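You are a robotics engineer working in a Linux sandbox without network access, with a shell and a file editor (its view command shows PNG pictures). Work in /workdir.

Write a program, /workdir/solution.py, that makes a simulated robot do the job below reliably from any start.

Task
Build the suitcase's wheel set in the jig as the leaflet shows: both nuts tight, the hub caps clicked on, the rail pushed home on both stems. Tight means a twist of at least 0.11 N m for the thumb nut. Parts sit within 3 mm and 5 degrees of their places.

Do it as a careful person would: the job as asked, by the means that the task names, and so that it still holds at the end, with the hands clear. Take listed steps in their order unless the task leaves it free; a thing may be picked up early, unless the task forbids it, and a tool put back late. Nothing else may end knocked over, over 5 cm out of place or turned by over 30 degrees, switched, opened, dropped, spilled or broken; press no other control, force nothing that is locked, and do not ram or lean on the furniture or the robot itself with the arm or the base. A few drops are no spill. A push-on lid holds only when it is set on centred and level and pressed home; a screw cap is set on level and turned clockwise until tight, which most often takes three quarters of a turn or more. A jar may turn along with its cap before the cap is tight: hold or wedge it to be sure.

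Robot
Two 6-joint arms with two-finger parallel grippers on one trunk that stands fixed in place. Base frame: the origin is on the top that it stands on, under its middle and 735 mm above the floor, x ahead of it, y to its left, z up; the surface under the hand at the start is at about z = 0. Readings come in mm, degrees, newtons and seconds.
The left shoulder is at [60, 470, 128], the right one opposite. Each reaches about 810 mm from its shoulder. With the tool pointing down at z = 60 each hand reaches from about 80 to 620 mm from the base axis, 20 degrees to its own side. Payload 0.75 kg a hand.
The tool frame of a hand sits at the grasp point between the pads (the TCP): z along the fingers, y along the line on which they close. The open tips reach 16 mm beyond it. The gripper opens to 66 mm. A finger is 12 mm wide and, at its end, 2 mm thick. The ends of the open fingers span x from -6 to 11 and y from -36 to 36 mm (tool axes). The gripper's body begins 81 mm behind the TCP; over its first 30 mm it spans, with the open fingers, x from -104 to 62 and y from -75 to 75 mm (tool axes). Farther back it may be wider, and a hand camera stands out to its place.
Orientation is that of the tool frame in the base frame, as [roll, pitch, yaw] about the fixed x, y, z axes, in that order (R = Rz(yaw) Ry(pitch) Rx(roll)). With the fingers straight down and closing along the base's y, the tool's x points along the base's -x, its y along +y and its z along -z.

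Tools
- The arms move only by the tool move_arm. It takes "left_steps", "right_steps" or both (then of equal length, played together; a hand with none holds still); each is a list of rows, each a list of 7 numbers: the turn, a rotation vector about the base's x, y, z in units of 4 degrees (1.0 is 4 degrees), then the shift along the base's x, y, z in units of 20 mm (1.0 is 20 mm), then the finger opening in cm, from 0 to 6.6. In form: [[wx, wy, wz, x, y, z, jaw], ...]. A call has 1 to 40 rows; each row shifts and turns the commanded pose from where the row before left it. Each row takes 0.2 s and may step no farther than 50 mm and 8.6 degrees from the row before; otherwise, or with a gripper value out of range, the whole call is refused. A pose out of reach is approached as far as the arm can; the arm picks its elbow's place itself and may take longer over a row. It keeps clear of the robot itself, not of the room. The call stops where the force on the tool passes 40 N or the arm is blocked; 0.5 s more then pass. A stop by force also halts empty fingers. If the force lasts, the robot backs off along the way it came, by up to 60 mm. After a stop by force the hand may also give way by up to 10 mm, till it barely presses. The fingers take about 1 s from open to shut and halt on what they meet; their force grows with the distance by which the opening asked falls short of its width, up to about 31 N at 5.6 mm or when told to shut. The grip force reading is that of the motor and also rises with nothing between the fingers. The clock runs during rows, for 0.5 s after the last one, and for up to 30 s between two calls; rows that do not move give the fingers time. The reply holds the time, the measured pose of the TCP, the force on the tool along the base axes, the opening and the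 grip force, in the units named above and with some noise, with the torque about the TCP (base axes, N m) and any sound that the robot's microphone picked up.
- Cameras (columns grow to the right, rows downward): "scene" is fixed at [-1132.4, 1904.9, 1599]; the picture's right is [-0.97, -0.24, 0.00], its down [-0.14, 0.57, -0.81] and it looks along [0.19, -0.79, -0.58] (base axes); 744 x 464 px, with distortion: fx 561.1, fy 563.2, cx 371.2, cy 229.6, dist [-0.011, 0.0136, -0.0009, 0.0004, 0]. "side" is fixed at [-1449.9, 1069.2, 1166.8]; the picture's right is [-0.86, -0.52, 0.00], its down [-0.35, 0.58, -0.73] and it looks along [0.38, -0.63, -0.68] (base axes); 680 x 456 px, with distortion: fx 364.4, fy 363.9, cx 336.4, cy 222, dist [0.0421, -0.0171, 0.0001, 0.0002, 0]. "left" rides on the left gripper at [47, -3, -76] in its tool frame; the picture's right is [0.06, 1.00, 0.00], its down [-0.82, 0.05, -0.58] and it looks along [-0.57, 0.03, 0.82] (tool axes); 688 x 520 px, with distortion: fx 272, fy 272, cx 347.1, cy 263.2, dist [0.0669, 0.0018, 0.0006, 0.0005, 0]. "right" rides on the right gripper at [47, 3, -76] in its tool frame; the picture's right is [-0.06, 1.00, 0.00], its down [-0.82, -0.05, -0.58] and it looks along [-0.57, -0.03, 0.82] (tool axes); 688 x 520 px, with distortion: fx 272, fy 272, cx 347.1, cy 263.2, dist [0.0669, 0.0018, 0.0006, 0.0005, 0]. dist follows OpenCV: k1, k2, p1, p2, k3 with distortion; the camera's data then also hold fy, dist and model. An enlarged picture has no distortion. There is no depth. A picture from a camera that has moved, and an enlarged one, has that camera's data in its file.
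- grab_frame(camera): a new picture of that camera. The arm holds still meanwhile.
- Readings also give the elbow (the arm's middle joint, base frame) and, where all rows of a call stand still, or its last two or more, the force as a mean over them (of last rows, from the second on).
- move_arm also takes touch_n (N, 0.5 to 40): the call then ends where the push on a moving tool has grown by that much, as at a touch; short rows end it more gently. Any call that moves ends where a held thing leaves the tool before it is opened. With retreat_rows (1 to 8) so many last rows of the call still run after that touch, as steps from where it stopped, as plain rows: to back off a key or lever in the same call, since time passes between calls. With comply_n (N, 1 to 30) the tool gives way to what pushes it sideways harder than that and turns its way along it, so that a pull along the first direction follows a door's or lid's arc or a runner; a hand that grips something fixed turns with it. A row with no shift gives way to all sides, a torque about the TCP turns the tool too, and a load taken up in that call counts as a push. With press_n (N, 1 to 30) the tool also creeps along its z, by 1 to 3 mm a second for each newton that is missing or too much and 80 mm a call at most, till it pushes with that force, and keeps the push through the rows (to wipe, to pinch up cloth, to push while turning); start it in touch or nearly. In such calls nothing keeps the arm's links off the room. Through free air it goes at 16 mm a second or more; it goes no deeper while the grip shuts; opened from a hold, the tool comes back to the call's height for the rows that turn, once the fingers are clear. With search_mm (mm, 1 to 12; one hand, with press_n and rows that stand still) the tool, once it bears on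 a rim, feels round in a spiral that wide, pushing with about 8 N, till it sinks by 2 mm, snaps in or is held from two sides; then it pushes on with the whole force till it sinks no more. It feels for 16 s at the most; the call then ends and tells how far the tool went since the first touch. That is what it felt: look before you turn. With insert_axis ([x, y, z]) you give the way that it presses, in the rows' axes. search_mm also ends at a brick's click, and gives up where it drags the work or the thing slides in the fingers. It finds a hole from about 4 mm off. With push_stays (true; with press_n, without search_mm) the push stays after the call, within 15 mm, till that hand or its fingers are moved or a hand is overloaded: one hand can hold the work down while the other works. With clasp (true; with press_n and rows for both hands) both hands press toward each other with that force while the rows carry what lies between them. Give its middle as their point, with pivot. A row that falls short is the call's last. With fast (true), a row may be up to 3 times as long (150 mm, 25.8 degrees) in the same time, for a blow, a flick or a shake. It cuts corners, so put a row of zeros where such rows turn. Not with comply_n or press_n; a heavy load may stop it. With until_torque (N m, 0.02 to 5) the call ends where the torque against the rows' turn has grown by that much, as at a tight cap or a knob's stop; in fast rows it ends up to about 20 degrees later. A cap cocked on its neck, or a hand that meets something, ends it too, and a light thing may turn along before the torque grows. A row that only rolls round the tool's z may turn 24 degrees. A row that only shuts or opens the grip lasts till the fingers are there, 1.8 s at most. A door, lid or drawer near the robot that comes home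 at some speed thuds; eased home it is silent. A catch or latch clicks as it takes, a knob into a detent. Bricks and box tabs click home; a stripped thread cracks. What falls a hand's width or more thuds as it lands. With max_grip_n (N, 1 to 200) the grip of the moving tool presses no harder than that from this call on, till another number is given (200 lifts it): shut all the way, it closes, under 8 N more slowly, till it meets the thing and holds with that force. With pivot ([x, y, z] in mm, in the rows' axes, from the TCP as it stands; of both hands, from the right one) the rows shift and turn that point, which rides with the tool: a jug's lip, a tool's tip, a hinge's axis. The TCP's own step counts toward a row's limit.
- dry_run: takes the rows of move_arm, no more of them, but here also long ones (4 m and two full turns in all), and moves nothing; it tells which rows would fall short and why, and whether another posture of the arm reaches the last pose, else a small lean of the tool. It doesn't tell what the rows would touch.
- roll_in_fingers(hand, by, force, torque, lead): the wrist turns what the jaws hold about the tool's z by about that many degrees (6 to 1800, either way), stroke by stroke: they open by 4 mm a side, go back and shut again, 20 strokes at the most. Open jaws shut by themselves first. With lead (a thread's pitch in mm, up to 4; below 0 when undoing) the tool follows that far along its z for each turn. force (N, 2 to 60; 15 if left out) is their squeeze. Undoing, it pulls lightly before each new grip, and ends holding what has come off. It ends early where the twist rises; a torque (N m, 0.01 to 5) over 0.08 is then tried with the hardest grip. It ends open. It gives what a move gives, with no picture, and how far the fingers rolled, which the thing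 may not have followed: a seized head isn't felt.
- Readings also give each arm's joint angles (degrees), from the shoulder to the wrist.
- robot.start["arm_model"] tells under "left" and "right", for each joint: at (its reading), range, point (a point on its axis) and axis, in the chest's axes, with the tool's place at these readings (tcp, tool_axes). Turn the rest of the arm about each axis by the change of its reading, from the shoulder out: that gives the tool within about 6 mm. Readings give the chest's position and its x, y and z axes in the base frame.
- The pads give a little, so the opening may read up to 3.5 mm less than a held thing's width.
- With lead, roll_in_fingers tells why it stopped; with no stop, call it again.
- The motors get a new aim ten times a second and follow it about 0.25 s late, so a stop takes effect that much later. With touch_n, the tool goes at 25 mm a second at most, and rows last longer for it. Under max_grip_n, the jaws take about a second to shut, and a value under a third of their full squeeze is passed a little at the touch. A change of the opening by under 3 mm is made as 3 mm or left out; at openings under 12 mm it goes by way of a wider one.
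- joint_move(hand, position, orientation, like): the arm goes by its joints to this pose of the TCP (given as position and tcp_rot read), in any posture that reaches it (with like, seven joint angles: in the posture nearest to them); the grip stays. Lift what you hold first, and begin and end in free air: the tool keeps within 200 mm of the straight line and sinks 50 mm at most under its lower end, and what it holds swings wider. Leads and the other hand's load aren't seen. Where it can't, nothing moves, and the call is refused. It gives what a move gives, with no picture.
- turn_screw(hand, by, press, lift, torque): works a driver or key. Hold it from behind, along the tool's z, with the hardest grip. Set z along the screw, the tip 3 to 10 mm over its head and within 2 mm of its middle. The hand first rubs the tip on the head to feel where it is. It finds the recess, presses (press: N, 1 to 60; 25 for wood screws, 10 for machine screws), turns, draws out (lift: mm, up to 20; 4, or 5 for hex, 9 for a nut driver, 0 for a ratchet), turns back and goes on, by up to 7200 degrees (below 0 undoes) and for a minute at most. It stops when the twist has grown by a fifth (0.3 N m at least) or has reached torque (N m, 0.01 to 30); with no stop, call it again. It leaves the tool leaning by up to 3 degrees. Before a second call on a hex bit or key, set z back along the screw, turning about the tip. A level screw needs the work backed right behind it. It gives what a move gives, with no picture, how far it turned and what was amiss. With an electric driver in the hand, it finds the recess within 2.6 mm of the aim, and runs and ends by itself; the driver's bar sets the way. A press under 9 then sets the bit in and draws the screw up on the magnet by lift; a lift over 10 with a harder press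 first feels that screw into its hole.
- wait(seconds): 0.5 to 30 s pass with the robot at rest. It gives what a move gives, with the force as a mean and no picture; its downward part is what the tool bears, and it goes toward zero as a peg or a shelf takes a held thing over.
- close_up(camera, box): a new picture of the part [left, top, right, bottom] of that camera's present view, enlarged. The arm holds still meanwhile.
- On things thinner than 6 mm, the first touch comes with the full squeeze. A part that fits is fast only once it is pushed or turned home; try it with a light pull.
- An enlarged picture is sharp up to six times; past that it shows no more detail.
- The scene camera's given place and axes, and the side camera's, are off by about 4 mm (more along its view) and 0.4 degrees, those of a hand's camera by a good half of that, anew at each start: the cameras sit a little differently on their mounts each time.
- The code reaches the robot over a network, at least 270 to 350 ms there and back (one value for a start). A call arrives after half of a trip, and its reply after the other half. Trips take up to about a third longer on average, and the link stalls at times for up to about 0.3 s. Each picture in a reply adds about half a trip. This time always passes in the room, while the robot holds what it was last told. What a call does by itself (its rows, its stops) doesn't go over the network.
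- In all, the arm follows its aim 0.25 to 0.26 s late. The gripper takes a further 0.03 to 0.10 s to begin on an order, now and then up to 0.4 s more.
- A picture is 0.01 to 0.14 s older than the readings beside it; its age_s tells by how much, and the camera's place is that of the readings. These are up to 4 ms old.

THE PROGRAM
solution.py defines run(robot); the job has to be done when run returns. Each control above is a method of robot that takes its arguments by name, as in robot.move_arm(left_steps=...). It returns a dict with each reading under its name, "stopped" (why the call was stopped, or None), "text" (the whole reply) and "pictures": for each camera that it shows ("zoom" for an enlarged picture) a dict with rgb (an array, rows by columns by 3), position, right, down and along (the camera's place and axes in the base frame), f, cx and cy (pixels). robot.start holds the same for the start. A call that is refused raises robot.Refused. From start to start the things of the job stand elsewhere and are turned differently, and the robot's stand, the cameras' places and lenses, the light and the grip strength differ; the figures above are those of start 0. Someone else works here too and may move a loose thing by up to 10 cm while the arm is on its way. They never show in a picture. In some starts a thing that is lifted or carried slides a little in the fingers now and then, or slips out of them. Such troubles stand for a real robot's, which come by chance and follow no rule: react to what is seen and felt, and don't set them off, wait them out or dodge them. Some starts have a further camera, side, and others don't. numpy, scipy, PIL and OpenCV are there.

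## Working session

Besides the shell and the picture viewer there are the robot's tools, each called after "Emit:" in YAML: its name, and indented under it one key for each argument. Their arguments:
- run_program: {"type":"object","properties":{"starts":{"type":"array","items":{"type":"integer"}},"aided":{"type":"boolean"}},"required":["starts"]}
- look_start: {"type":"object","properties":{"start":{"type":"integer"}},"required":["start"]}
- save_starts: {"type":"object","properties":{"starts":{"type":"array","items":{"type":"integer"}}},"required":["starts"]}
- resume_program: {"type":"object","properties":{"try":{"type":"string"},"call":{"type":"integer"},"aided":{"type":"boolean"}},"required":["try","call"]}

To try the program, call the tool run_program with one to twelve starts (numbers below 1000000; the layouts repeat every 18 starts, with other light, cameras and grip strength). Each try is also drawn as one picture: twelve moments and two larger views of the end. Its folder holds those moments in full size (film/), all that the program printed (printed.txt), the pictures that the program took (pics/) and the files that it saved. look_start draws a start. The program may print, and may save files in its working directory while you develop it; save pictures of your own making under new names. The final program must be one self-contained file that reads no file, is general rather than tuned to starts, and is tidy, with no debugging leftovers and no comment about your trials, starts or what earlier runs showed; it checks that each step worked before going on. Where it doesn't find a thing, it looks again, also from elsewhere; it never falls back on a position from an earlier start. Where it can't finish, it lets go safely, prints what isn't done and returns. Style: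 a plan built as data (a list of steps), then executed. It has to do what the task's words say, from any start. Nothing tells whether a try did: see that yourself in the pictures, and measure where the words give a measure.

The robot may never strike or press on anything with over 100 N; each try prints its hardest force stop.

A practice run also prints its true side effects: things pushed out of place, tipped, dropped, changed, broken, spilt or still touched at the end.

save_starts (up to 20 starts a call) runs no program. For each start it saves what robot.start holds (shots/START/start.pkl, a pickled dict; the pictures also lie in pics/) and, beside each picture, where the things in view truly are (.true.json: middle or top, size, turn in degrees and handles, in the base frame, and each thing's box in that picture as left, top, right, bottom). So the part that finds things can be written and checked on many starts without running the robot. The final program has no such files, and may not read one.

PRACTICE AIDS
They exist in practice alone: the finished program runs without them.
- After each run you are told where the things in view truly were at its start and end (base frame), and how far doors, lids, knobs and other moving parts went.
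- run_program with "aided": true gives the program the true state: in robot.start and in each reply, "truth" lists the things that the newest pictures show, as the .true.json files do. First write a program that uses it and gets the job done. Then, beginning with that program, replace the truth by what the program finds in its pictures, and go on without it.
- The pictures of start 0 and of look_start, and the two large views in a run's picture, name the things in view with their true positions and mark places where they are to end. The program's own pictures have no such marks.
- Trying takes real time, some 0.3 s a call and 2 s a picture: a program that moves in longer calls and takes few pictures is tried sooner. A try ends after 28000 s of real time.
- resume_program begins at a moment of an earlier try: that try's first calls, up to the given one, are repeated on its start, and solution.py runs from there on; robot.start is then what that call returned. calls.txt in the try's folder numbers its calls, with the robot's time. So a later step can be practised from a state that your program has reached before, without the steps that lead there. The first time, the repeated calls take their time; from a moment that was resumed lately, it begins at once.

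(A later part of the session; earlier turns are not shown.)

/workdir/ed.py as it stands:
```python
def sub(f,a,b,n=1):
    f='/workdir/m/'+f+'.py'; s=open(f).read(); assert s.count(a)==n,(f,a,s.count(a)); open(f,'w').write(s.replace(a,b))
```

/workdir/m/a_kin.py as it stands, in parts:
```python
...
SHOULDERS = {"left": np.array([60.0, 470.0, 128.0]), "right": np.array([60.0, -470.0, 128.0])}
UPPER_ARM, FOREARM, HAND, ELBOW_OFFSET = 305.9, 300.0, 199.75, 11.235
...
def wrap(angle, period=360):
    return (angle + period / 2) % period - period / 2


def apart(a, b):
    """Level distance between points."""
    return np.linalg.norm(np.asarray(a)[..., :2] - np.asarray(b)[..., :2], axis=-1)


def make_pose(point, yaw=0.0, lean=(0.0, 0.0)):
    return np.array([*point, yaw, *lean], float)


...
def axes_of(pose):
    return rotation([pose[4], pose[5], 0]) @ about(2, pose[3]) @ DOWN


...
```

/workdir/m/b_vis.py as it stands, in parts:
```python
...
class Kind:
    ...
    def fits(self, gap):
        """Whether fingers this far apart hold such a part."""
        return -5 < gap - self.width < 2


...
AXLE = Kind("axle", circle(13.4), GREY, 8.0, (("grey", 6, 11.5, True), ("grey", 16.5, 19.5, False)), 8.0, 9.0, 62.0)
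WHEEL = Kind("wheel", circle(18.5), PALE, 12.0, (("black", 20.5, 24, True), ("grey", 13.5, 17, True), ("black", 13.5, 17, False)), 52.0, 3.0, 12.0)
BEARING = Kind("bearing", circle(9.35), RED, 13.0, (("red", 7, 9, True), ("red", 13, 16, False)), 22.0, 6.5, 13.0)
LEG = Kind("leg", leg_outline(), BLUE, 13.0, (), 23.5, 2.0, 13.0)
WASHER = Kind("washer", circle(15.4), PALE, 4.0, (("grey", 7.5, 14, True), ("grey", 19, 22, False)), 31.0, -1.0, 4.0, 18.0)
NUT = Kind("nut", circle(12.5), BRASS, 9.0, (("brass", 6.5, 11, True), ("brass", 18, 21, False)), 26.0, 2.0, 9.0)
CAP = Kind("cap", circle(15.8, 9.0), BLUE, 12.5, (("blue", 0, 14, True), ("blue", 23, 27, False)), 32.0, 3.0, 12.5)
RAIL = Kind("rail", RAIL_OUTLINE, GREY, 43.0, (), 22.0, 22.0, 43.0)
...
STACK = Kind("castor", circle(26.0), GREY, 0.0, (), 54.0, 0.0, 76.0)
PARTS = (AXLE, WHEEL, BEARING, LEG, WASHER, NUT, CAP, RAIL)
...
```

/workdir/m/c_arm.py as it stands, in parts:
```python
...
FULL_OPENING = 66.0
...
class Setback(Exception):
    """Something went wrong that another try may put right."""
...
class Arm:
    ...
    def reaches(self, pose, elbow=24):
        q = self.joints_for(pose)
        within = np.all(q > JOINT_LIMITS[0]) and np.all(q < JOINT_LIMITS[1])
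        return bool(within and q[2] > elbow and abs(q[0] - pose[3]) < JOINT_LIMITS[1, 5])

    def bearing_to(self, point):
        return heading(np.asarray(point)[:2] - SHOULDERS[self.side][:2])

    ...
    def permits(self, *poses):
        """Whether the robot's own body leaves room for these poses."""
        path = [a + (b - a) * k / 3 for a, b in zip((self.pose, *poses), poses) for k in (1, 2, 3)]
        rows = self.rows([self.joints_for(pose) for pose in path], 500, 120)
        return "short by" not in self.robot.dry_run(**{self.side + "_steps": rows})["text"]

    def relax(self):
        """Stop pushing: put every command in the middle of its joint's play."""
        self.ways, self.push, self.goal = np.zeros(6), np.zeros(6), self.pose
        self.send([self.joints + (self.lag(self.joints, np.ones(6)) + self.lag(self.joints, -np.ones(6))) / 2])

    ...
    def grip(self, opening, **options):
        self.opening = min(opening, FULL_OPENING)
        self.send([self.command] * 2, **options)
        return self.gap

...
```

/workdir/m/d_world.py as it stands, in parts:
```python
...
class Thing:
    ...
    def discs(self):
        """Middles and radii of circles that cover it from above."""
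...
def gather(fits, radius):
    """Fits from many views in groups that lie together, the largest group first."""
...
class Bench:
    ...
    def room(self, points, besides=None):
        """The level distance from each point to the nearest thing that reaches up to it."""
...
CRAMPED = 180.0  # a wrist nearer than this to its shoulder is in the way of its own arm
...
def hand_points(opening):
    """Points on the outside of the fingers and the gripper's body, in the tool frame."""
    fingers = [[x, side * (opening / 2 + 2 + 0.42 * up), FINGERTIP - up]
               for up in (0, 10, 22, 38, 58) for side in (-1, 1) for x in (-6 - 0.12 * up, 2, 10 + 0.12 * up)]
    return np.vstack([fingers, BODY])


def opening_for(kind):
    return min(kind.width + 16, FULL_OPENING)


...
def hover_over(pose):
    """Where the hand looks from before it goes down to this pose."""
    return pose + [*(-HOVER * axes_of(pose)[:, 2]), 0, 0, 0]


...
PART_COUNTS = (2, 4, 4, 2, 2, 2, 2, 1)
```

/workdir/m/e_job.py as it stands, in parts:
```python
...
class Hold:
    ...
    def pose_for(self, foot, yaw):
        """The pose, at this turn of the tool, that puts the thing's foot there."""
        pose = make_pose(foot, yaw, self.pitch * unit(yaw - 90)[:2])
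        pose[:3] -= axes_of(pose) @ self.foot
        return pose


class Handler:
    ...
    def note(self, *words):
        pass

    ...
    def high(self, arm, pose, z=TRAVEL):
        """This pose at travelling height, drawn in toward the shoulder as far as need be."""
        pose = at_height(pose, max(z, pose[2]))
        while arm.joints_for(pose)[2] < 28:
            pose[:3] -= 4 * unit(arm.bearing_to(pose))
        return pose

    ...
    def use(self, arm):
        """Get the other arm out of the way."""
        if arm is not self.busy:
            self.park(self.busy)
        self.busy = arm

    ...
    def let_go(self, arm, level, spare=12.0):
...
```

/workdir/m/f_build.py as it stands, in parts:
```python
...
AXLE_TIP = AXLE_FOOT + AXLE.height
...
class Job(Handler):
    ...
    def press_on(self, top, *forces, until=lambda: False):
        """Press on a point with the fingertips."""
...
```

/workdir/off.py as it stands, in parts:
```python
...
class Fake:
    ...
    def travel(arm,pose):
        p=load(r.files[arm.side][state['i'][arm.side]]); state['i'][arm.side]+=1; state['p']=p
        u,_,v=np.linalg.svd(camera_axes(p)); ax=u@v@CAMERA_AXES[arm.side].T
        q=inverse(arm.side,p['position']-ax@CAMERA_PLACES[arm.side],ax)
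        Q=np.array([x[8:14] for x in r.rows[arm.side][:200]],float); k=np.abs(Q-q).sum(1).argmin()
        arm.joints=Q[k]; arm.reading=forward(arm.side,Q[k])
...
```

```bash
cd /workdir && cat m/d_world.py m/z_dev.py
```

```text
# ---------------------------------------------------------------- the bench

BOARD_TOP, BOARD_HALF = 18.0, np.array([80.0, 125.0])
SCREW_PLACES = np.array([[x, y, 0.0] for x in (-71, 71) for y in (-116, 116)])
POCKET_PLACES = np.array([[40.4, -68.7, 0.0], [40.4, 81.3, 0.0]])
MAP_LOW, MAP_HIGH = np.array([-140.0, -700.0]), np.array([780.0, 420.0])


@dataclass(eq=False)
class Thing:
    kind: Kind
    foot: np.ndarray  # the middle of its underside; of a leg, that of its eye
    yaw: float = 0.0
    fitted: bool = False  # a wheel with a bearing in it
    missed: tuple = ()  # grasps that failed on it

    def discs(self):
        """Middles and radii of circles that cover it from above."""
        if self.kind is RAIL:
            local = [(x, 0, 12) for x in range(-90, 91, 10)]
        elif self.kind is LEG:
            local = [(0, 0, 12), (-18, -6, 13), (-39, -12, 16), (-58, -12, 6), (-71, -12, 6)]
        else:
            local = [(0, 0, max(self.kind.width / 2, 13 if self.kind is AXLE else 0))]
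        local = np.array(local, float)
        return self.foot + (local * [1, 1, 0]) @ about(2, self.yaw).T, local[:, 2]


def gather(fits, radius):
    """Fits from many views in groups that lie together, the largest group first."""
    groups = []
    for fit in fits:
        group = next((g for g in groups if apart(g[0].centre, fit.centre) < radius), None)
        groups.append([fit]) if group is None else group.append(fit)
    return sorted(groups, key=lambda group: -sum(fit.share for fit in group))


def find_jig(screws):
    """The board's middle and turn, from the four screws in its corners."""
    groups = gather(screws, 4)
    points = np.array([np.median([fit.centre for fit in group], 0) for group in groups]).reshape(-1, 3)
    best = (0, None, None)
    for first in points[:12]:
        for second in points[:12]:
            for a, b in ((0, 1), (2, 3), (0, 3), (1, 2)):
                yaw = wrap(heading(second - first) - heading(SCREW_PLACES[b] - SCREW_PLACES[a]))
                corners = first + (SCREW_PLACES - SCREW_PLACES[a]) @ about(2, yaw).T
                corner, group = np.nonzero(apart(corners[:, None], points[None]) < 4)
                votes = sum(len(groups[g]) for g in group)
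                if abs(yaw) < 45 and len(set(corner)) >= 3 and votes > best[0]:
                    best = (votes, corner, group)
    if not best[0]:
        return None
    local, seen = SCREW_PLACES[best[1]], points[best[2]]
    a, b = local - local.mean(0), seen - seen.mean(0)
    yaw = np.degrees(np.arctan2(np.cross(a, b)[:, 2].sum(), np.sum(a * b)))
    return seen.mean(0) - about(2, yaw) @ local.mean(0), yaw


class Bench:
    """Where the jig, the loose parts and all other things are."""

    def __init__(self, plans):
        self.things, fits = [], {kind: [] for kind in PARTS}
        seen, table, wood = np.zeros((3, *(MAP_HIGH - MAP_LOW).astype(int)), np.float32)
        for plan in plans:
            for kind in PARTS:
                fits[kind] += detect(plan, kind)
            move = np.float32([[1, 0, plan.corner[1] - MAP_LOW[1]], [0, 1, plan.corner[0] - MAP_LOW[0]]])
            for total, layer in ((seen, plan.seen.astype(np.float32)), (table, plan.colours["table"]), (wood, plan.colours["wood"])):
                total += cv2.warpAffine(layer, move, total.shape[::-1], flags=cv2.INTER_NEAREST)
        for kind, wanted in zip(PARTS, PART_COUNTS):
            groups = [g for g in gather(fits[kind], 45 if kind is RAIL else 10) if self.on_table(g[0].centre)]
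            for group in groups[:wanted]:
                yaws = [group[0].yaw + wrap(fit.yaw - group[0].yaw, 180) for fit in group]
                foot = np.median([fit.centre for fit in group], 0) - [0, 0, kind.face]
                self.things.append(Thing(kind, foot, np.median(yaws)))
        self.things.sort(key=lambda thing: apart(thing.foot, SHOULDERS["right"]))
        loose = np.zeros(seen.shape, np.uint8)
        for thing in self.things:
            for middle, radius in zip(*thing.discs()):
                cv2.circle(loose, (middle[:2] - MAP_LOW)[::-1].astype(int).tolist(), int(radius + 5 + 0.4 * thing.kind.height), 1, -1)
        wooden = ndimage.binary_fill_holes(ndimage.binary_opening(wood > 0.5 * seen, np.ones((17, 17))))
        other = (table + wood <= 0.55 * seen) & (loose == 0) & ~ndimage.binary_dilation(wooden, iterations=5)
        self.wood, self.other = self.distances(wooden), self.distances(ndimage.binary_opening(other, np.ones((3, 3))))

    def put(self, thing):
        """List a thing as the next of its kind to be used."""
        self.things = [thing] + self.others(thing)

    def others(self, thing, beyond=-1.0):
        return [t for t in self.things if t is not thing and apart(t.foot, thing.foot) > beyond]

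    def strike(self, thing):
        self.things = self.others(thing)

    @staticmethod
    def on_table(point):
        return 0 < point[0] < 680 and -600 < point[1] < 300

    @staticmethod
    def distances(mask):
        """The distance to the mask, below zero within it."""
        outside, inside = (cv2.distanceTransform(m.astype(np.uint8), cv2.DIST_L2, 5) for m in (~mask, mask))
        return outside - inside

    @staticmethod
    def read(layer, points):
        cells = np.clip(points[..., :2] - MAP_LOW, 0, np.array(layer.shape) - 1).astype(int)
        return layer[cells[..., 0], cells[..., 1]]

    def room(self, points, besides=None):
        """The level distance from each point to the nearest thing that reaches up to it."""
        wood, other, z = self.read(self.wood, points), self.read(self.other, points), points[..., 2]
        room = np.minimum(other + 0.3 * z, np.where(z < BOARD_TOP + 2, wood, np.inf))
        for thing in self.others(besides, 8) if besides else self.things:
            middles, radii = thing.discs()
            gap = (apart(points[..., None, :], middles) - radii).min(-1)
            room = np.minimum(room, np.where(z < thing.foot[2] + thing.kind.height + 4, gap, np.inf))
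        return room


# ---------------------------------------------------------------- choosing grasps

FINGERTIP = 16.0  # how far the tips reach beyond the TCP
TIP = np.array([0, 0, FINGERTIP])
BODY = np.array([[-104, 25, -81], [-104, -25, -81], [-104, 0, -81], [-60, 30, -81], [-60, -30, -81], [62, 35, -81], [62, -35, -81],
                 [62, 0, -81], [20, 75, -81], [20, -75, -81], [-20, 75, -81], [-20, -75, -81]], float)
CRAMPED = 180.0  # a wrist nearer than this to its shoulder is in the way of its own arm
TRAVEL, HOVER = 145.0, 70.0  # the TCP's height on its way, and its rise over a grasp to look


def hand_points(opening):
    """Points on the outside of the fingers and the gripper's body, in the tool frame."""
    fingers = [[x, side * (opening / 2 + 2 + 0.42 * up), FINGERTIP - up]
               for up in (0, 10, 22, 38, 58) for side in (-1, 1) for x in (-6 - 0.12 * up, 2, 10 + 0.12 * up)]
    return np.vstack([fingers, BODY])


def opening_for(kind):
    return min(kind.width + 16, FULL_OPENING)


def grasp_pose(thing, yaw, tilt=0.0, toward=0.0):
    """The pose that takes the thing between the fingertips, with the tool leaning toward a heading."""
    pose = make_pose(thing.foot, yaw, tilt * unit(toward - 90)[:2])
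    axes = axes_of(pose)
    corners = np.array([[x, y * thing.kind.width / 2, FINGERTIP] for x in (-6, 6) for y in (-1, 1)])
    pose[:2] -= (axes @ [0, 0, FINGERTIP - 5])[:2]
    pose[2] += thing.kind.tips - (corners @ axes.T)[:, 2].min()
    return pose


def hover_over(pose):
    """Where the hand looks from before it goes down to this pose."""
    return pose + [*(-HOVER * axes_of(pose)[:, 2]), 0, 0, 0]


def grasps(bench, arm, thing, upright):
    """(cost, yaw, tilt, toward) of the grasps that the arm reaches, the best first."""
    bearing = arm.bearing_to(thing.foot)
    if thing.kind is LEG:
        yaws = [(thing.yaw + LEG_GRIP + slant + half, 0.05 * abs(slant)) for slant in (0, -10, 7) for half in (0, 180)]
    elif thing.kind is RAIL:
        yaws = [(thing.yaw, 0), (thing.yaw + 180, 0)]
    else:
        yaws = [(bearing + turn, 0) for turn in range(-160, 161, 10)]
    found, points, shoulder = [], hand_points(opening_for(thing.kind)), SHOULDERS[arm.side]
    inward = 180 * (apart(thing.foot, shoulder) < CRAMPED)
    for yaw, cost in yaws:
        yaw = bearing + wrap(yaw - bearing)
        ahead = bearing + wrap(yaw - bearing, 180)
        headings = np.array([ahead, (ahead + bearing) / 2, bearing] if thing.kind is LEG else [ahead]) + inward
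        for tilt, toward in [(0, 0)] + [(t, h) for t in (8, 14, 20, 27, 34) for h in headings if not upright]:
            pose = grasp_pose(thing, yaw, tilt, toward)
            sideways = tilt * abs(np.sin(np.radians(toward - yaw)))
            if sideways < 24 and arm.reaches(pose, 32) and arm.reaches(hover_over(pose), 28):
                tight = np.maximum(7 - bench.room(pose[:3] + points @ axes_of(pose).T, thing), 0)
                crowding = 0.3 * np.sum(tight[:-len(BODY)] ** 2) ** 0.5 + 0.15 * np.sum(tight[-len(BODY):] ** 2) ** 0.5
                folding = max(CRAMPED - apart(pose[:3] - HAND * axes_of(pose)[:, 2], shoulder), 0) / 20
                repeats = sum(abs(yaw - old[0]) < 25 and tilt == old[1] for old in thing.missed)
                ease = ((yaw - bearing) / 130) ** 2 + 0.04 * tilt + 0.2 * sideways
                found.append((cost + crowding + folding + repeats + ease, yaw, tilt, toward))
    return sorted(found)


LEG_GRIP = 15.0  # the fingers stand this much askew on a leg's eye, clear of its neck
PART_COUNTS = (2, 4, 4, 2, 2, 2, 2, 1)



# ---- development wrapper (not part of the final program)
import pickle, os, re, traceback, json, time
cv2.setNumThreads(1)
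np.set_printoptions(precision=2, suppress=True, linewidth=200)
CFG = @CFG@
class Proxy:
    def __init__(s, robot): s._r, s.n, s.start, s.Refused, s.t = robot, 0, robot.start, robot.Refused, 0; s.log = open('log.txt', 'w', buffering=1); s.job = None; s.odd = None; s.quiet = ()
    def __getattr__(s, name):
        if name.startswith('_'): raise AttributeError(name)
        def call(**k):
            s.n += 1
            try: r = getattr(s._r, name)(**k)
            except s.Refused as e: print(f'  !{s.n} {name} refused {e}', file=s.log); raise
            s.t = r.get('t', s.t)
            for l in r.get('text', '').split('\n'):
                if name not in ('grab_frame', 'close_up') and l and not re.match(r'(t:|left_|right_|chest|(left|right) joints allow|stops so far|truth)', l): print(f'  #{s.n} {name}: {l[:330]}', file=s.log)
            if r.get('truth') and name == 'close_up' and s.job:
                p = s.job.arm.pose; T = r['truth']; T = T.get('things', T) if isinstance(T, dict) else T
                print('    truth', *[f"{t['name'].split()[-1]}{[round(x) for x in t['centre']]}z{t['foot_top_z']}t{t['tilt']}".replace(' ', '') for t in T if 'centre' in t and t['name'].split()[-1] in KN and apart(t['centre'], p) < 60 and t['name'].split()[-1] not in s.quiet], file=s.log)
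            if r.get('truth') and name in ('grab_frame', 'close_up'):
                T = r['truth']; T = T.get('things', T) if isinstance(T, dict) else T
                odd = [f"{t['name'].split()[-1]}{[round(x) for x in t['centre']]}z{t['foot_top_z']}t{t['tilt']}".replace(' ', '') for t in T if 'centre' in t and t['name'].split()[-1] in KN and t['name'].split()[0] in ('wheel', 'suitcase', 'castor', 'thumb', 'hub') and t.get('tilt', 0) > 6]
                if odd and odd != s.odd: print(f'  TILTED {s.n}', *odd, file=s.log); s.odd = odd
            return r
        return call
def fmt(w):
    if isinstance(w, (tuple, list)): return '(' + ' '.join(fmt(x) for x in w) + ')'
    if isinstance(w, (float, np.floating)): return f'{w:.2f}'
    return re.sub(r'\s+', ' ', str(w))
Handler.note = lambda s, *w: print(f'{s.robot.n}', *map(fmt, w), file=s.robot.log)
_send = Arm.send
def send(s, commands, **o):
    before = s.joints.copy(); _send(s, commands, **o)
    print(s.side, s.robot.n, *np.round([*before, *s.joints, *s.sent, *s.ways, s.push[1]], 3), file=open('moves.txt', 'a'))
Arm.send = send
KN = {k.name: k for k in PARTS + (STACK,)}
def save(job, i):
    st = dict(arms={s: {k: v for k, v in a.__dict__.items() if k not in ('robot', 'reply')} for s, a in job.arms.items()}, busy=job.busy and job.busy.side, n=job.robot.n, step=i)
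    def plain(v):
        if isinstance(v, Thing): return ('THING', id(v), {**v.__dict__, 'kind': v.kind.name})
        if isinstance(v, Bench): return ('BENCH', plain(v.__dict__))
        if isinstance(v, dict): return {k: plain(x) for k, x in v.items()}
        if isinstance(v, list): return [plain(x) for x in v]
        if isinstance(v, np.ndarray) and v.size > 1e5: return v.astype(np.float16)
        return v
    st['job'] = plain({k: v for k, v in job.__dict__.items() if k not in ('robot', 'arms', 'arm', 'busy', 'view')})
    st['pics'] = {s: {**p, 'rgb': p['rgb'] * 0} for s, p in job.robot.start['pictures'].items() if s in job.arms}
    import gzip; pickle.dump(st, gzip.open(f'state{i}.pkl.gz', 'wb', 1))
def restore(job, f):
    import gzip; st = pickle.load(gzip.open(f)); memo = {}
    def live(v):
        if isinstance(v, tuple) and v and isinstance(v[0], str) and v[0] == 'THING': return memo.setdefault(v[1], Thing(**{**v[2], 'kind': KN[v[2]['kind']]}))
        if isinstance(v, tuple) and v and isinstance(v[0], str) and v[0] == 'BENCH': b = Bench.__new__(Bench); b.__dict__.update(live(v[1])); return b
        if isinstance(v, dict): return {k: live(x) for k, x in v.items()}
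        if isinstance(v, list): return [live(x) for x in v]
        if isinstance(v, np.ndarray) and v.dtype == np.float16: return v.astype(np.float32)
        return v
    job.__dict__.update(live(st['job'])); job.busy = job.arms.get(st['busy']); job.robot.n = st['n']
    for s, a in job.arms.items(): a.__dict__.update(st['arms'][s])
    for a in job.arms.values(): a.sent = st['arms'][a.side].get('sent', a.command)
    job.robot.start = {**job.robot.start, 'pictures': st['pics']}
    if st['step'] == 1: job.stations = job.middle * [1, 1, 0] + POCKET_PLACES @ about(2, job.yaw).T
    if not any(t.kind is STACK for t in job.bench.things): job.bench.things += [Thing(STACK, p.copy()) for p in job.stations]
    if 'played' not in st['arms']['right']:
        for a in job.arms.values(): a.played = 99; a.lags = Arm(job.robot, a.side).lags
    return st['step']
def run(robot):
    robot = Proxy(robot); job = robot.job = Job(robot); first = 0
    if CFG.get('resume'): first = restore(job, '/workdir/' + CFG['resume'])
    try:
        for i, (name, action, arguments) in list(enumerate(PLAN))[first:CFG.get('last')]:
            if i:
                job.arm.read(robot.wait(seconds=0.5)) if i != first else None
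                save(job, i)
            robot.quiet = ('axle',) * (i > 2)
            print(f'== {i} {name} (call {robot.n}, t {robot.t:.0f}, cpu {time.process_time():.0f})', file=robot.log)
            job.attempt(action, arguments) if hasattr(job, 'attempt') else action(job, *arguments)
        print('DONE'); print('DONE', file=robot.log); job.withdraw()
    except Exception as e:
        print('FAILED', i, name, repr(e)[:150]); print('FAILED', traceback.format_exc()[-700:], file=robot.log)
```

```bash
cd /workdir && cat m/a_kin.py m/b_vis.py
```

```text
"""Build the suitcase's wheel set in its jig.

Both hands first survey the table and calibrate themselves on the round parts that they see.
The left hand ferries what the right one cannot reach; the right hand does the building.
Lengths are in mm and angles in degrees, in the base frame.
"""
from dataclasses import dataclass

import cv2
import numpy as np
from scipy import ndimage
from scipy.optimize import least_squares
from scipy.spatial.transform import Rotation

# ---------------------------------------------------------------- kinematics
# A pose is [x, y, z, yaw, lean about x, lean about y] of the TCP; without lean the tool points down.

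SHOULDERS = {"left": np.array([60.0, 470.0, 128.0]), "right": np.array([60.0, -470.0, 128.0])}
UPPER_ARM, FOREARM, HAND, ELBOW_OFFSET = 305.9, 300.0, 199.75, 11.235
JOINT_LIMITS = np.array([[-170, -100, 6, -170, 8, -168], [170, 67, 172, 170, 122, 168]])
DOWN = np.diag([-1.0, 1.0, -1.0])


def about(axis, angle):
    """Rotation matrices about the axis 1 (y) or 2 (z)."""
    c, s = np.cos(np.radians(angle)), np.sin(np.radians(angle))
    i, j = (axis + 1) % 3, (axis + 2) % 3
    matrix = np.zeros(np.shape(angle) + (3, 3))
    matrix[..., axis, axis], matrix[..., i, i], matrix[..., j, j] = 1, c, c
    matrix[..., i, j], matrix[..., j, i] = -s, s
    return matrix


def rotation(vector):
    return Rotation.from_rotvec(vector, degrees=True).as_matrix()


def unit(angle):
    """Level unit vectors at these headings."""
    a = np.radians(angle)
    return np.stack([np.cos(a), np.sin(a), np.zeros_like(a)], -1)


def heading(vector):
    return np.degrees(np.arctan2(vector[1], vector[0]))


def wrap(angle, period=360):
    return (angle + period / 2) % period - period / 2


def apart(a, b):
    """Level distance between points."""
    return np.linalg.norm(np.asarray(a)[..., :2] - np.asarray(b)[..., :2], axis=-1)


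def make_pose(point, yaw=0.0, lean=(0.0, 0.0)):
    return np.array([*point, yaw, *lean], float)


def at_height(pose, z):
    return np.array([*pose[:2], z, *pose[3:]], float)


def axes_of(pose):
    return rotation([pose[4], pose[5], 0]) @ about(2, pose[3]) @ DOWN


def pose_of(point, axes, near_yaw):
    normal = np.cross([0, 0, -1], axes[:, 2])
    lean = normal / max(np.linalg.norm(normal), 1e-9) * np.degrees(np.arccos(np.clip(-axes[2, 2], -1, 1)))
    yaw = heading((rotation(-lean) @ axes @ DOWN)[:, 0])
    return make_pose(point, near_yaw + wrap(yaw - near_yaw), lean[:2])


def forward(side, joints):
    """The TCP's place and axes for one set of joint angles, or for many."""
    q = np.moveaxis(joints, -1, 0)
    waist = about(2, q[0])
    forearm = waist @ about(1, q[1] + q[2])
    axes = forearm @ about(2, q[3]) @ about(1, q[4]) @ about(2, q[5])
    elbow = SHOULDERS[side] + UPPER_ARM * (waist @ about(1, q[1] + ELBOW_OFFSET))[..., 2]
    return elbow + FOREARM * forearm[..., 2] + HAND * axes[..., 2], axes


def inverse(side, point, axes):
    """Joint angles with the elbow up; out of reach, the arm is stretched toward the point."""
    wrist = point - HAND * axes[:, 2] - SHOULDERS[side]
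    span = min(np.linalg.norm(wrist), UPPER_ARM + FOREARM - 0.01)
    slope = np.degrees(np.arctan2(np.hypot(*wrist[:2]), wrist[2]))
    upper = np.degrees(np.arccos((UPPER_ARM**2 + span**2 - FOREARM**2) / (2 * UPPER_ARM * span)))
    lower = np.degrees(np.arccos((FOREARM**2 + span**2 - UPPER_ARM**2) / (2 * FOREARM * span)))
    waist, shoulder = heading(wrist), slope - upper - ELBOW_OFFSET
    m = (about(2, waist) @ about(1, slope + lower)).T @ axes
    return np.array([waist, shoulder, slope + lower - shoulder, heading(m[:, 2]),
                     np.degrees(np.arccos(np.clip(m[2, 2], -1, 1))), heading([-m[2, 0], m[2, 1]])])


# ---------------------------------------------------------------- seeing

TABLE_TINT = np.array([-0.22, -0.17])  # log(red / green) and log(blue / green) of the table in white light
FINGER_SHADE = np.array([[0, 228], [272, 184], [278, 240], [170, 519], [0, 519]])  # an open finger, with a margin
RED, BRASS, BLUE, PALE, STEEL, GREY = (1, -1, 0), (1, 0, -1), (0, -1, 1), (0.3, 0.2, 0.5), (-0.6, 0, 1), None


def colour_ratios(rgb):
    smooth = cv2.GaussianBlur(rgb, (0, 0), 0.8) + 3
    return np.log(smooth[..., 0] / smooth[..., 1]), np.log(smooth[..., 2] / smooth[..., 1]), smooth[..., 1]


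def colour_cast(pictures):
    """A camera's cast, from the green table that fills the top of its pictures."""
    a, b, light = colour_ratios(np.vstack([p["rgb"][:200:2, ::2] for p in pictures]).astype(np.float32))
    lit = light > 50
    table = lit & (a + b > -1.0) & (a < np.percentile(a[lit], 15) + 0.08) & (b < 0.1)
    return np.array([np.median(a[table]), np.median(b[table])]) - TABLE_TINT


class View:
    """A picture without its colour cast, and the place and axes of the camera that took it."""

    def __init__(self, picture, cast, place, axes):
        self.rgb = picture["rgb"] * np.exp([-cast[0], 0, -cast[1]]).astype(np.float32)
        self.f, self.middle = picture["f"], np.array([picture["cx"], picture["cy"]])
        self.distortion = np.array(picture.get("dist", np.zeros(5)), float)
        self.place, self.axes = place, axes

    def project(self, points):
        local = (np.asarray(points, float) - self.place) @ self.axes
        x, y = np.moveaxis(local[..., :2] / np.maximum(local[..., 2:], 1e-3), -1, 0)
        k1, k2, p1, p2 = self.distortion[:4]
        r2 = x * x + y * y
        k = 1 + k1 * r2 + k2 * r2 * r2
        bent = [x * k + 2 * p1 * x * y + p2 * (r2 + 2 * x * x), y * k + p1 * (r2 + 2 * y * y) + 2 * p2 * x * y]
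        return np.clip(np.stack(bent, -1) * self.f + self.middle, -1e4, 1e4)

    def contains(self, pixels, margin=2):
        return np.all((pixels > margin) & (pixels < np.array(self.rgb.shape[1::-1]) - 1 - margin), -1)

    def slide(self, point, z):
        """The point at height z that lies behind this one in the picture."""
        ray = np.asarray(point, float) - self.place
        return self.place + ray * (z - self.place[2]) / ray[..., 2:]

    def sample(self, image, points):
        pixels = self.project(points).astype(np.float32)
        return cv2.remap(image, pixels, None, cv2.INTER_LINEAR, borderMode=cv2.BORDER_CONSTANT)

    def fit(self, outline, colour, guess, yaw=0.0, span=2.0):
        """Lay an outline on the edges where a colour fades outward; None if too little of it shows."""
        if colour is GREY:
            a, b, _ = colour_ratios(self.rgb)
            image = -100 * np.minimum(abs(a) + abs(b), 0.4)
        else:
            image = self.rgb @ np.array(colour, np.float32)
        centre, growth = np.array(guess, float), 0.0
        pixel = max(np.linalg.norm(centre - self.place) / self.f, 0.12)
        for reach in (span, min(span, 1 + 2 * pixel), min(span, 0.4 + 2 * pixel)):
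            turn = about(2, yaw)
            arms, normals = outline.points @ turn.T, outline.normals @ turn.T
            points = centre + arms + growth * normals
            points[np.sum((self.place - points) * normals, 1) > 0, 2] -= outline.depth
            steps = np.linspace(-1, 1, 61) * (reach + 2 * pixel)
            lines = points[:, None] + normals[:, None] * steps[:, None]
            seen = self.contains(self.project(lines)).all(1)
            if seen.sum() < 0.4 * len(seen):
                return None
            pace = steps[1] - steps[0]
            slope = -ndimage.gaussian_filter1d(self.sample(image, lines), max(0.7 * pixel / pace, 0.8), order=1, mode="nearest")
            peak = np.where(abs(steps) <= reach, slope, -np.inf).argmax(1).clip(1, 59)
            before, top, after = (slope[np.arange(len(peak)), peak + k] for k in (-1, 0, 1))
            shifts = steps[peak] + pace * np.clip(0.5 * (before - after) / np.minimum(before - 2 * top + after, -1e-6), -1, 1)
            trust = seen * np.clip(top / max(np.percentile(top[seen], 60), 1e-6), 0, 1) ** 2
            system = np.column_stack([normals[:, :2], np.radians(np.cross(arms, normals)[:, 2]), np.ones(len(arms))])
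            weights = trust
            for scale in (reach, reach / 2, 2 * pixel, pixel, 0.6 * pixel, 0.6 * pixel):
                normal = system.T @ (system * weights[:, None]) + np.diag([1e-3, 1e-3, 1e-5, 0.5])
                change = np.linalg.solve(normal, system.T @ (weights * shifts) - [0, 0, 0, 0.5 * growth])
                misses = shifts - system @ change
                weights = trust / (1 + (misses / scale) ** 2) ** 2
            centre[:2] += change[:2]
            yaw, growth = yaw + change[2], growth + change[3]
        share = np.mean((abs(misses) < 0.15 + 0.6 * pixel) & (trust > 0.1))
        return Fit(centre, yaw, growth, share, np.median(top[seen]) / pace * pixel)

    def bore(self, radius, guess, span):
        """The middle of a level circle along which the colour changes in any way; None if there is none."""
        middle, ways = np.array(guess, float), unit(np.arange(0, 360, 7.5))
        image = np.log(cv2.GaussianBlur(self.rgb, (0, 0), max(0.12 * self.f / np.linalg.norm(middle - self.place), 0.7)) + 12)
        for pitch, n in ((0.4, int(span / 0.4)), (0.1, 4)):
            grid = middle + pitch * np.moveaxis(np.mgrid[-n:n + 1, -n:n + 1, :1], 0, -1).reshape(-1, 1, 3)
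            inside, outside = (self.sample(image, grid + (radius + offset) * ways) for offset in (-0.35, 0.35))
            scores = np.tanh(np.linalg.norm(outside - inside, axis=-1) / 0.15).mean(1)
            middle = grid[scores.argmax(), 0]
        return middle if scores.max() > 0.8 else None


@dataclass
class Fit:
    centre: np.ndarray
    yaw: float
    growth: float  # how much wider than its outline the thing looks
    share: float  # how much of the outline lies on edges
    contrast: float


@dataclass
class Outline:
    points: np.ndarray
    normals: np.ndarray
    depth: float = 0.0  # where the side has the top's colour, the near edge lies this much lower


def circle(radius, depth=0.0):
    normals = unit(np.arange(48) * 7.5)
    return Outline(radius * normals, normals, depth)


def polyline(*edges, depth=0.0, pitch=2.5):
    """An outline of straight edges ((x0, y0), (x1, y1)), each running anticlockwise."""
    points, normals = [], []
    for start, end in np.array(edges, float):
        length = np.linalg.norm(end - start)
        n = max(int(length / pitch), 2)
        points += [[*(start + (end - start) * (k + 0.5) / n), 0] for k in range(n)]
        normals += [[(end - start)[1] / length, (start - end)[0] / length, 0]] * n
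    return Outline(np.array(points), np.array(normals), depth)


class Plan:
    """A view laid flat at one height, one cell to the millimetre, with the cells sorted by colour."""

    def __init__(self, view, low, high, z):
        self.view, self.corner = view, np.array([*np.floor(low), z])
        rows, columns = (np.ceil(high) - np.floor(low)).astype(int)
        cells = np.moveaxis(np.mgrid[:rows, :columns, :1], 0, -1)[:, :, 0] + self.corner
        pixels = view.project(cells).astype(np.float32)
        clear = np.ones(view.rgb.shape[:2], np.float32)
        cv2.fillPoly(clear, [FINGER_SHADE, FINGER_SHADE * [-1, 1] + [694, 0]], 0)
        clear, a, b, light = (cv2.remap(layer, pixels, None, cv2.INTER_LINEAR) for layer in (clear, *colour_ratios(view.rgb)))
        self.seen = (clear > 0.99) & (apart(cells, view.place) < 1.3 * (view.place[2] - z))
        table = (a < -0.1) & (b < -0.03) & (a + b < -0.24)
        grey = ~table & (abs(a) < 0.16) & (b > -0.3) & (b < 0.17)
        colours = {"table": table, "grey": grey, "black": grey & (light < 0.62 * ndimage.maximum_filter(light, 19)),
                   "red": (a > 0.38) & (b > -0.35), "brass": (a > 0.12) & (b < -0.95),
                   "blue": (b >= 0.17) & (a < 0.15), "wood": (a > -0.03) & (b < -0.22)}
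        self.colours = {name: (mask & self.seen).astype(np.float32) for name, mask in colours.items()}

    @classmethod
    def below(cls, view, z=10.0):
        """A plan of all that the view shows from steeply above."""
        rays = np.array([[x, y, 1.0] for x in (-1.2, 0, 1.2) for y in (-0.9, -0.3, 0.3)]) @ view.axes.T
        drop = np.maximum(-rays[:, 2], np.hypot(*rays[:, :2].T) / 1.3)
        corners = view.place[:2] + rays[:, :2] * ((view.place[2] - z) / drop)[:, None]
        return cls(view, corners.min(0), corners.max(0), z)

    @classmethod
    def around(cls, view, middle, half, z=10.0):
        return cls(view, np.asarray(middle[:2]) - half, np.asarray(middle[:2]) + half, z)

    def match(self, bands, least):
        """Points round which each band (colour, inner and outer radius, wanted or not) looks as it should."""
        score = np.ones(self.seen.shape, np.float32)
        for colour, inner, outer, wanted in bands:
            radii = np.hypot(*np.mgrid[-int(outer):int(outer) + 1, -int(outer):int(outer) + 1])
            band = ((radii >= inner) & (radii <= outer)).astype(np.float32)
            hits, seen = (cv2.filter2D(layer, -1, band / band.sum(), borderType=cv2.BORDER_CONSTANT)
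                          for layer in (self.colours[colour], self.seen.astype(np.float32)))
            share = np.clip(hits / np.maximum(seen, 0.1), 0, 1)
            score *= (share if wanted else (1 - share) ** 2) * (seen > (0.85 if wanted else 0.6))
        labels, count = ndimage.label(score > least)
        return [self.corner + [*cell, 0] for cell in ndimage.center_of_mass(score, labels, range(1, count + 1))]

    def patches(self, colour, least, most):
        """The cells of every patch of this colour whose area lies in this range."""
        labels, _ = ndimage.label(self.colours[colour])
        for label, box in enumerate(ndimage.find_objects(labels), 1):
            cells = np.argwhere(labels[box][..., None] == label)
            if least < len(cells) < most:
                yield cells + [box[0].start, box[1].start, 0] + self.corner


@dataclass(eq=False)
class Kind:
    """What a kind of part looks like, and how it is held."""
    name: str
    outline: Outline
    colour: tuple  # weights of red, green and blue whose sum falls at the outline
    face: float  # height of the outline over the part's foot
    bands: tuple = ()
    width: float = 0.0  # between the fingers
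    tips: float = 0.0  # height of the fingertips over the part's foot
    height: float = 0.0
    foot: float = 0.0  # height of the foot where the part is laid out

    def fits(self, gap):
        """Whether fingers this far apart hold such a part."""
        return -5 < gap - self.width < 2


LEG_EDGES = (((-49, -24.6), (-30.3, -24.6)), ((-30.3, -24.6), (-7.5, -11.1)), ((-5.3, 10.4), (-30, 0.7)), ((-30, 0.7), (-49, 0.7)))
LEG_BOSS, LEG_BORE = unit(np.arange(-105, 100, 12.0)), 4.3


def leg_outline(side=1):
    edges = polyline(*LEG_EDGES)
    flip = [1, side, 1]
    return Outline(np.vstack([edges.points, 11.8 * LEG_BOSS]) * flip, np.vstack([edges.normals, LEG_BOSS]) * flip, 13.0)


RAIL_OUTLINE = polyline(((-97, -11), (97, -11)), ((97, 11), (-97, 11)), depth=43, pitch=8)
RAIL_ENDS = polyline(((100, -8), (100, 8)), ((-100, 8), (-100, -8)), pitch=1.5)
RAIL_OUTLINE = Outline(np.vstack([RAIL_OUTLINE.points, RAIL_ENDS.points]), np.vstack([RAIL_OUTLINE.normals, RAIL_ENDS.normals]), 43.0)

AXLE = Kind("axle", circle(13.4), GREY, 8.0, (("grey", 6, 11.5, True), ("grey", 16.5, 19.5, False)), 8.0, 9.0, 62.0)
WHEEL = Kind("wheel", circle(18.5), PALE, 12.0, (("black", 20.5, 24, True), ("grey", 13.5, 17, True), ("black", 13.5, 17, False)), 52.0, 3.0, 12.0)
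BEARING = Kind("bearing", circle(9.35), RED, 13.0, (("red", 7, 9, True), ("red", 13, 16, False)), 22.0, 6.5, 13.0)
LEG = Kind("leg", leg_outline(), BLUE, 13.0, (), 23.5, 2.0, 13.0)
WASHER = Kind("washer", circle(15.4), PALE, 4.0, (("grey", 7.5, 14, True), ("grey", 19, 22, False)), 31.0, -1.0, 4.0, 18.0)
NUT = Kind("nut", circle(12.5), BRASS, 9.0, (("brass", 6.5, 11, True), ("brass", 18, 21, False)), 26.0, 2.0, 9.0)
CAP = Kind("cap", circle(15.8, 9.0), BLUE, 12.5, (("blue", 0, 14, True), ("blue", 23, 27, False)), 32.0, 3.0, 12.5)
RAIL = Kind("rail", RAIL_OUTLINE, GREY, 43.0, (), 22.0, 22.0, 43.0)
SCREW = Kind("screw", circle(4.0), STEEL, 18.0, (("wood", 0, 2.5, False), ("wood", 5.7, 7.3, True)))
STACK = Kind("castor", circle(26.0), GREY, 0.0, (), 54.0, 0.0, 76.0)
PARTS = (AXLE, WHEEL, BEARING, LEG, WASHER, NUT, CAP, RAIL)
LANDMARKS = (WHEEL, BEARING, WASHER, NUT, SCREW)


def guesses(plan, kind, level):
    """Rough places and turns at which a part of this kind may lie."""
    if kind is LEG:
        for cells in plan.patches("blue", 800, 2600):
            middle = plan.view.slide(cells.mean(0), level + 7)
            along = heading(np.linalg.eigh(np.cov(cells[:, :2].T))[1][:, 1])
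            for yaw in (along - LEG_SLANT, along - LEG_SLANT + 180):
                yield middle - about(2, yaw) @ LEG_MIDDLE, yaw
    elif kind is RAIL:
        grey = cv2.resize(plan.colours["grey"], None, fx=0.25, fy=0.25, interpolation=cv2.INTER_AREA)
        offsets, best = np.moveaxis(np.mgrid[-32:33, -32:33], 0, -1) * 4.0, (0.0,)
        for yaw in range(0, 180, 4):
            along, across = np.moveaxis(abs(offsets @ about(2, yaw)[:2, :2]), -1, 0)
            body, ends = (along < 98) & (across < 10), (along > 108) & (along < 128) & (across < 10)
            flanks = (along < 98) & (across > 14) & (across < 45)
            pattern = body / body.sum() - 0.5 * flanks / flanks.sum() - 0.5 * ends / ends.sum()
            score = cv2.filter2D(grey, -1, pattern.astype(np.float32), borderType=cv2.BORDER_CONSTANT)
            best = max(best, (score.max(), yaw, np.unravel_index(score.argmax(), score.shape)))
        if best[0] > 0.6:
            yield plan.view.slide(plan.corner + [4 * best[2][0] + 1.5, 4 * best[2][1] + 1.5, 0], level + 21), best[1]
    else:
        for point in plan.match(kind.bands, 0.62 if kind is CAP else 0.45):
            yield plan.view.slide(point, level + kind.face - kind.outline.depth / 2), 0.0


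LEG_MIDDLE, LEG_SLANT = np.array([-21.0, -6.6, 0.0]), 19.0


def detect(plan, kind, level=None):
    """The fitted outlines of all parts of this kind that a plan shows, standing at this level."""
    found, level = [], kind.foot if level is None else level
    for point, yaw in guesses(plan, kind, level):
        if kind is RAIL:
            return [Fit(np.array([*point[:2], level + RAIL.face]), yaw, 0.0, 1.0, 0.0)]
        span = {"leg": 5.0, "screw": 1.5}.get(kind.name, 2.5)
        fit = plan.view.fit(kind.outline, kind.colour, [*point[:2], level + kind.face], yaw, span)
        if fit and fit.share > 0.65 and abs(fit.growth) < (0.7 if kind is AXLE else 1.1) and all(apart(fit.centre, f.centre) > 5 for f in found):
            found.append(fit)
    return found
```

```bash
cd /workdir && rm -rf m_bak3 && cp -r m m_bak3 && cat > p1.py <<'EOF'
from ed import sub
# 1 gentle release
sub('e_job', '''        arm.relax()
        arm.grip(thing.kind.width + spare)
        arm.hold = None''', '''        arm.relax()
        for squeeze in (8, 2):
            arm.grip(0, max_grip_n=squeeze)
        arm.grip(thing.kind.width + spare, max_grip_n=200)
        arm.hold = None''')
sub('e_job', '''    def let_go(self, arm, level, spare=12.0):
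''', '''    def let_go(self, arm, level, spare=12.0):
        """Ease the grip before opening, so that the thing does not spring away."""
''')
sub('e_job', "if thing.kind.fits(arm.grip(0)):", "if thing.kind.fits(arm.grip(0, max_grip_n=200)):")
sub('f_build', "np.arange(AXLE_TIP - 12, seat + 6, -14), seat + 1)", "np.arange(AXLE_TIP - 12, seat + 6, -14), seat - 0.5)")
# 2 bearing check
sub('f_build', '''        for _ in range(5):
            arm.opening = FULL_OPENING
            self.travel(arm, make_pose(wheel.foot + [0, 0, 50], arm.pose[3]))''', '''        pressed_from = []
        for _ in range(6):
            arm.opening = FULL_OPENING
            self.travel(arm, make_pose(wheel.foot + [0, 0, 50], arm.pose[3]))''')
sub('f_build', '''            if proud < 1.2:
                return
            self.press_on(wheel.foot + [0, 0, BEARING.height + proud], 22)''', '''            if proud < 1.2 or len(pressed_from) > 1 and pressed_from[-1] - 0.3 < proud < 2.2:
                return
            self.press_on(wheel.foot + [0, 0, BEARING.height + proud], 28 if pressed_from else 22)
            pressed_from.append(proud)''')
# 3 set_down
sub('e_job', '''            for turn in (0, -25, 25, -50, 50, -90, 90, -140, 140):
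                yaw = arm.bearing_to(spot) + turn + (180 if hold.pitch < -3 else 0)
                pose = hold.pose_for(spot, arm.bearing_to(spot) + wrap(yaw - arm.bearing_to(spot)))
                if arm.reaches(pose, 32) and arm.reaches(hover_over(pose), 28):
                    middles, radii = Thing(thing.kind, np.array(spot), yaw + hold.yaw).discs()
                    hand = pose[:3] + hand_points(opening_for(thing.kind)) @ axes_of(pose).T
                    tight = max(0, 14 - (self.bench.room(middles) - radii).min()) + max(0, 8 - self.bench.room(hand).min())
                    options.append((cost + tight + abs(turn) / 100, spot, pose.tolist()))
            if len(options) > 150:
                break
        if not options:
            raise Setback("there is no free spot")
        cost, spot, pose = min(options)
        pose = np.array(pose)
        self.note("set down", spot, cost, pose)
''', '''            for turn in (0, -25, 25, -50, 50, -90, 90, -130, 130, -160, 160):
                pose = hold.pose_for(spot, arm.bearing_to(spot) + turn)
                if arm.reaches(pose, 32) and arm.reaches(hover_over(pose), 28):
                    middles, radii = Thing(thing.kind, np.array(spot), pose[3] + hold.yaw).discs()
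                    hand = pose[:3] + hand_points(opening_for(thing.kind)) @ axes_of(pose).T
                    tight = max(0, 14 - (self.bench.room(middles) - radii).min()) + max(0, 8 - self.bench.room(hand).min())
                    options.append((cost + tight + folding(arm, pose) + abs(turn) / 100, pose.tolist()))
            if len(options) > 200:
                break
        pose = next((pose for pose in np.array([pose for _, pose in sorted(options)[:70]]) if self.clear_of_body(arm, pose)), None)
        if pose is None:
            raise Setback("there is no free spot")
        self.note("set down", pose)
''')
sub('e_job', '''            cramped = min(apart(pose, (0, 0)), apart(pose, SHOULDERS[side])) < 240
            if cramped:
                self.use(arm)
            if not cramped or arm.permits(self.high(arm, arm.pose), self.high(arm, hover_over(pose)), hover_over(pose), pose):
                self.note''', '''            if self.clear_of_body(arm, pose):
                self.note''')
sub('e_job', '''    def choose_grasp(self, thing, upright):
''', '''    def clear_of_body(self, arm, pose):
        """Whether the arm can come down to this pose without meeting the robot itself."""
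        if min(apart(point, body) for point in (pose, wrist_of(pose)) for body in ((0, 0), SHOULDERS[arm.side])) > 240:
            return True
        self.use(arm)
        return arm.permits(self.high(arm, arm.pose), self.high(arm, hover_over(pose)), hover_over(pose), pose)

    def choose_grasp(self, thing, upright):
''')
sub('d_world', '''def grasps(bench, arm, thing, upright):''', '''def wrist_of(pose):
    return pose[:3] - HAND * axes_of(pose)[:, 2]


def folding(arm, pose):
    """What it costs that the arm has to fold up tightly for this pose."""
    return max(CRAMPED - apart(wrist_of(pose), SHOULDERS[arm.side]), 0) / 20


def grasps(bench, arm, thing, upright):''')
sub('d_world', '''                folding = max(CRAMPED - apart(pose[:3] - HAND * axes_of(pose)[:, 2], shoulder), 0) / 20
''', '')
sub('d_world', "cost + crowding + folding + repeats", "cost + crowding + folding(arm, pose) + repeats")
sub('d_world', '''    found, points, shoulder = [], hand_points(opening_for(thing.kind)), SHOULDERS[arm.side]
    inward = 180 * (apart(thing.foot, shoulder) < CRAMPED)''', '''    found, points = [], hand_points(opening_for(thing.kind))
    inward = 180 * (apart(thing.foot, SHOULDERS[arm.side]) < CRAMPED)''')
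# 4 phantom axles
sub('d_world', '''        for kind, wanted in zip(PARTS, PART_COUNTS):
            groups = [g for g in gather(fits[kind], 45 if kind is RAIL else 10) if self.on_table(g[0].centre)]
''', '''        for kind, wanted in PART_COUNTS.items():
            groups = [g for g in gather(fits[kind], 45 if kind is RAIL else 10) if self.vacant(g[0].centre)]
''')
sub('d_world', '''    @staticmethod
    def on_table(point):
        return 0 < point[0] < 680 and -600 < point[1] < 300
''', '''    def vacant(self, point):
        """Whether a point lies on the table and under no listed part."""
        return 0 < point[0] < 680 and -600 < point[1] < 300 and all(apart(point, t.foot) > 15 for t in self.things)
''')
sub('d_world', '''PART_COUNTS = (2, 4, 4, 2, 2, 2, 2, 1)
''', '')
sub('d_world', '''LEG_GRIP = 15.0  # the fingers stand this much askew on a leg's eye, clear of its neck
''', '')
sub('d_world', '''TRAVEL, HOVER =''', '''LEG_GRIP = 15.0  # the fingers stand this much askew on a leg's eye, clear of its neck
TRAVEL, HOVER =''')
sub('b_vis', '''PARTS = (AXLE, WHEEL, BEARING, LEG, WASHER, NUT, CAP, RAIL)
''', '''PARTS = {WHEEL: 4, BEARING: 4, NUT: 2, LEG: 2, CAP: 2, WASHER: 2, AXLE: 2, RAIL: 1}  # the most distinct first
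''')
sub('d_world', "PART_COUNTS.items()", "PARTS.items()")
sub('z_dev', "PARTS + (STACK,)", "(*PARTS, STACK)")
EOF
python p1.py; grep -n "PART_COUNTS\|on_table\|PARTS" *.py m/*.py | grep -v "^solution\|^p1" | head -20; cat off.py; cat t4.py | head -40
```

```text
cv3.py:24:            D+=[(k.name,side,n,fit) for k in PARTS+(SCREW,) for fit in detect(pl,k)]
cv3.py:27:    for k in PARTS+(SCREW,):
m/b_vis.py:227:PARTS = {WHEEL: 4, BEARING: 4, NUT: 2, LEG: 2, CAP: 2, WASHER: 2, AXLE: 2, RAIL: 1}  # the most distinct first
m/d_world.py:64:        self.things, fits = [], {kind: [] for kind in PARTS}
m/d_world.py:67:            for kind in PARTS:
m/d_world.py:72:        for kind, wanted in PARTS.items():
m/z_dev.py:38:KN = {k.name: k for k in (*PARTS, STACK)}
"""offline survey replay from a run folder: python off.py runs/DIR"""
import sys, glob, json, os, resource, time, pickle, re
src=''.join(open(f'/workdir/m/{f}.py').read() for f in ('a_kin','b_vis','c_arm','d_world','e_job','f_build'))
exec(compile(src,'sol','exec'))
cv2.setNumThreads(1)
np.set_printoptions(precision=2,suppress=True,linewidth=200)
def load(f):
    d=json.load(open(f[:-4]+'.json')); d={k:(np.array(v) if isinstance(v,list) else v) for k,v in d.items()}; d['rgb']=cv2.imread(f)[...,::-1].copy(); return d
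def pics(run,side):
    return sorted([f for f in glob.glob(f'{run}/pics/*_{side}.png') if not os.path.basename(f).startswith('000')],key=lambda p:int(os.path.basename(p).split('_')[0]))
class Fake:
    Refused=KeyError
    def __init__(s,run):
        s.start=pickle.load(open(glob.glob('/workdir/shots/*/start.pkl')[0],'rb'))
        s.files={side:pics(run,side) for side in ('left','right')}
        s.rows={side:[l.split() for l in open(run+'/moves.txt') if l.startswith(side)] for side in s.files}
        s.calls={side:[] for side in s.files}
def offline(run):
    r=Fake(run); job=Job(r)
    Handler.note=lambda s,*w: print(*w)
    grabs={'left':None,'right':None}
    state={'i':{'left':0,'right':0}}
    # the reading at each picture: the last move before the picture's call
    ns={side:sorted({int(x[1]) for x in r.rows[side]}) for side in r.files}
    def travel(arm,pose):
        p=load(r.files[arm.side][state['i'][arm.side]]); state['i'][arm.side]+=1; state['p']=p
        u,_,v=np.linalg.svd(camera_axes(p)); ax=u@v@CAMERA_AXES[arm.side].T
        q=inverse(arm.side,p['position']-ax@CAMERA_PLACES[arm.side],ax)
        Q=np.array([x[8:14] for x in r.rows[arm.side][:200]],float); k=np.abs(Q-q).sum(1).argmin()
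        arm.joints=Q[k]; arm.reading=forward(arm.side,Q[k])
    job.travel=travel; Arm.restart=lambda s,p:None; Arm.picture=lambda s:state['p']
    job.survey(); return job
if __name__=='__main__':
    print('base',resource.getrusage(0).ru_maxrss//1024)
    offline(sys.argv[1]); print('MB',resource.getrusage(0).ru_maxrss//1024,'cpu',time.process_time())
import re,glob,collections,numpy as np
D=collections.defaultdict(list)
for f in sorted(glob.glob('runs/03[35]_start*/log.txt')):
    L=open(f).read().split('\n'); first=None
    for i,l in enumerate(L):
        m=re.match(r'(\d+) measure (\w+) z (\S+) \(\[(.*?)\] (\S+) (\S+) (\S+) (\S+)\)',l)
        if re.match(r'\d+ gap',l): first='next'
        if re.match(r'\d+ (sunk|set down|SETBACK|stroke)',l): first=None
        if m and first:
            g,s=float(m[6]),float(m[7]); off=np.array(m[4].split(),float)[:2]
            if first=='next': first=(g,s)
            else: D[m[2]].append((g-first[0],s-first[1],s,np.hypot(*off),f[5:8]+'_'+f[14:16],m[1]))
for k,v in D.items():
    a=np.array([x[:4] for x in v]); print(k,len(v),'dg',np.percentile(a[:,0],[5,50,95]).round(2),'ds',np.percentile(a[:,1],[5,50,95]).round(2),'s',np.percentile(a[:,2],[5,50]).round(2))
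    print('   ',*[f'{x[4]}#{x[5]}:{x[0]:.2f}/{x[1]:.2f}/{x[3]:.1f}' for x in v if abs(x[0]-np.median(a[:,0]))>0.27 or x[1]-np.median(a[:,1])<-0.25][:14])
```

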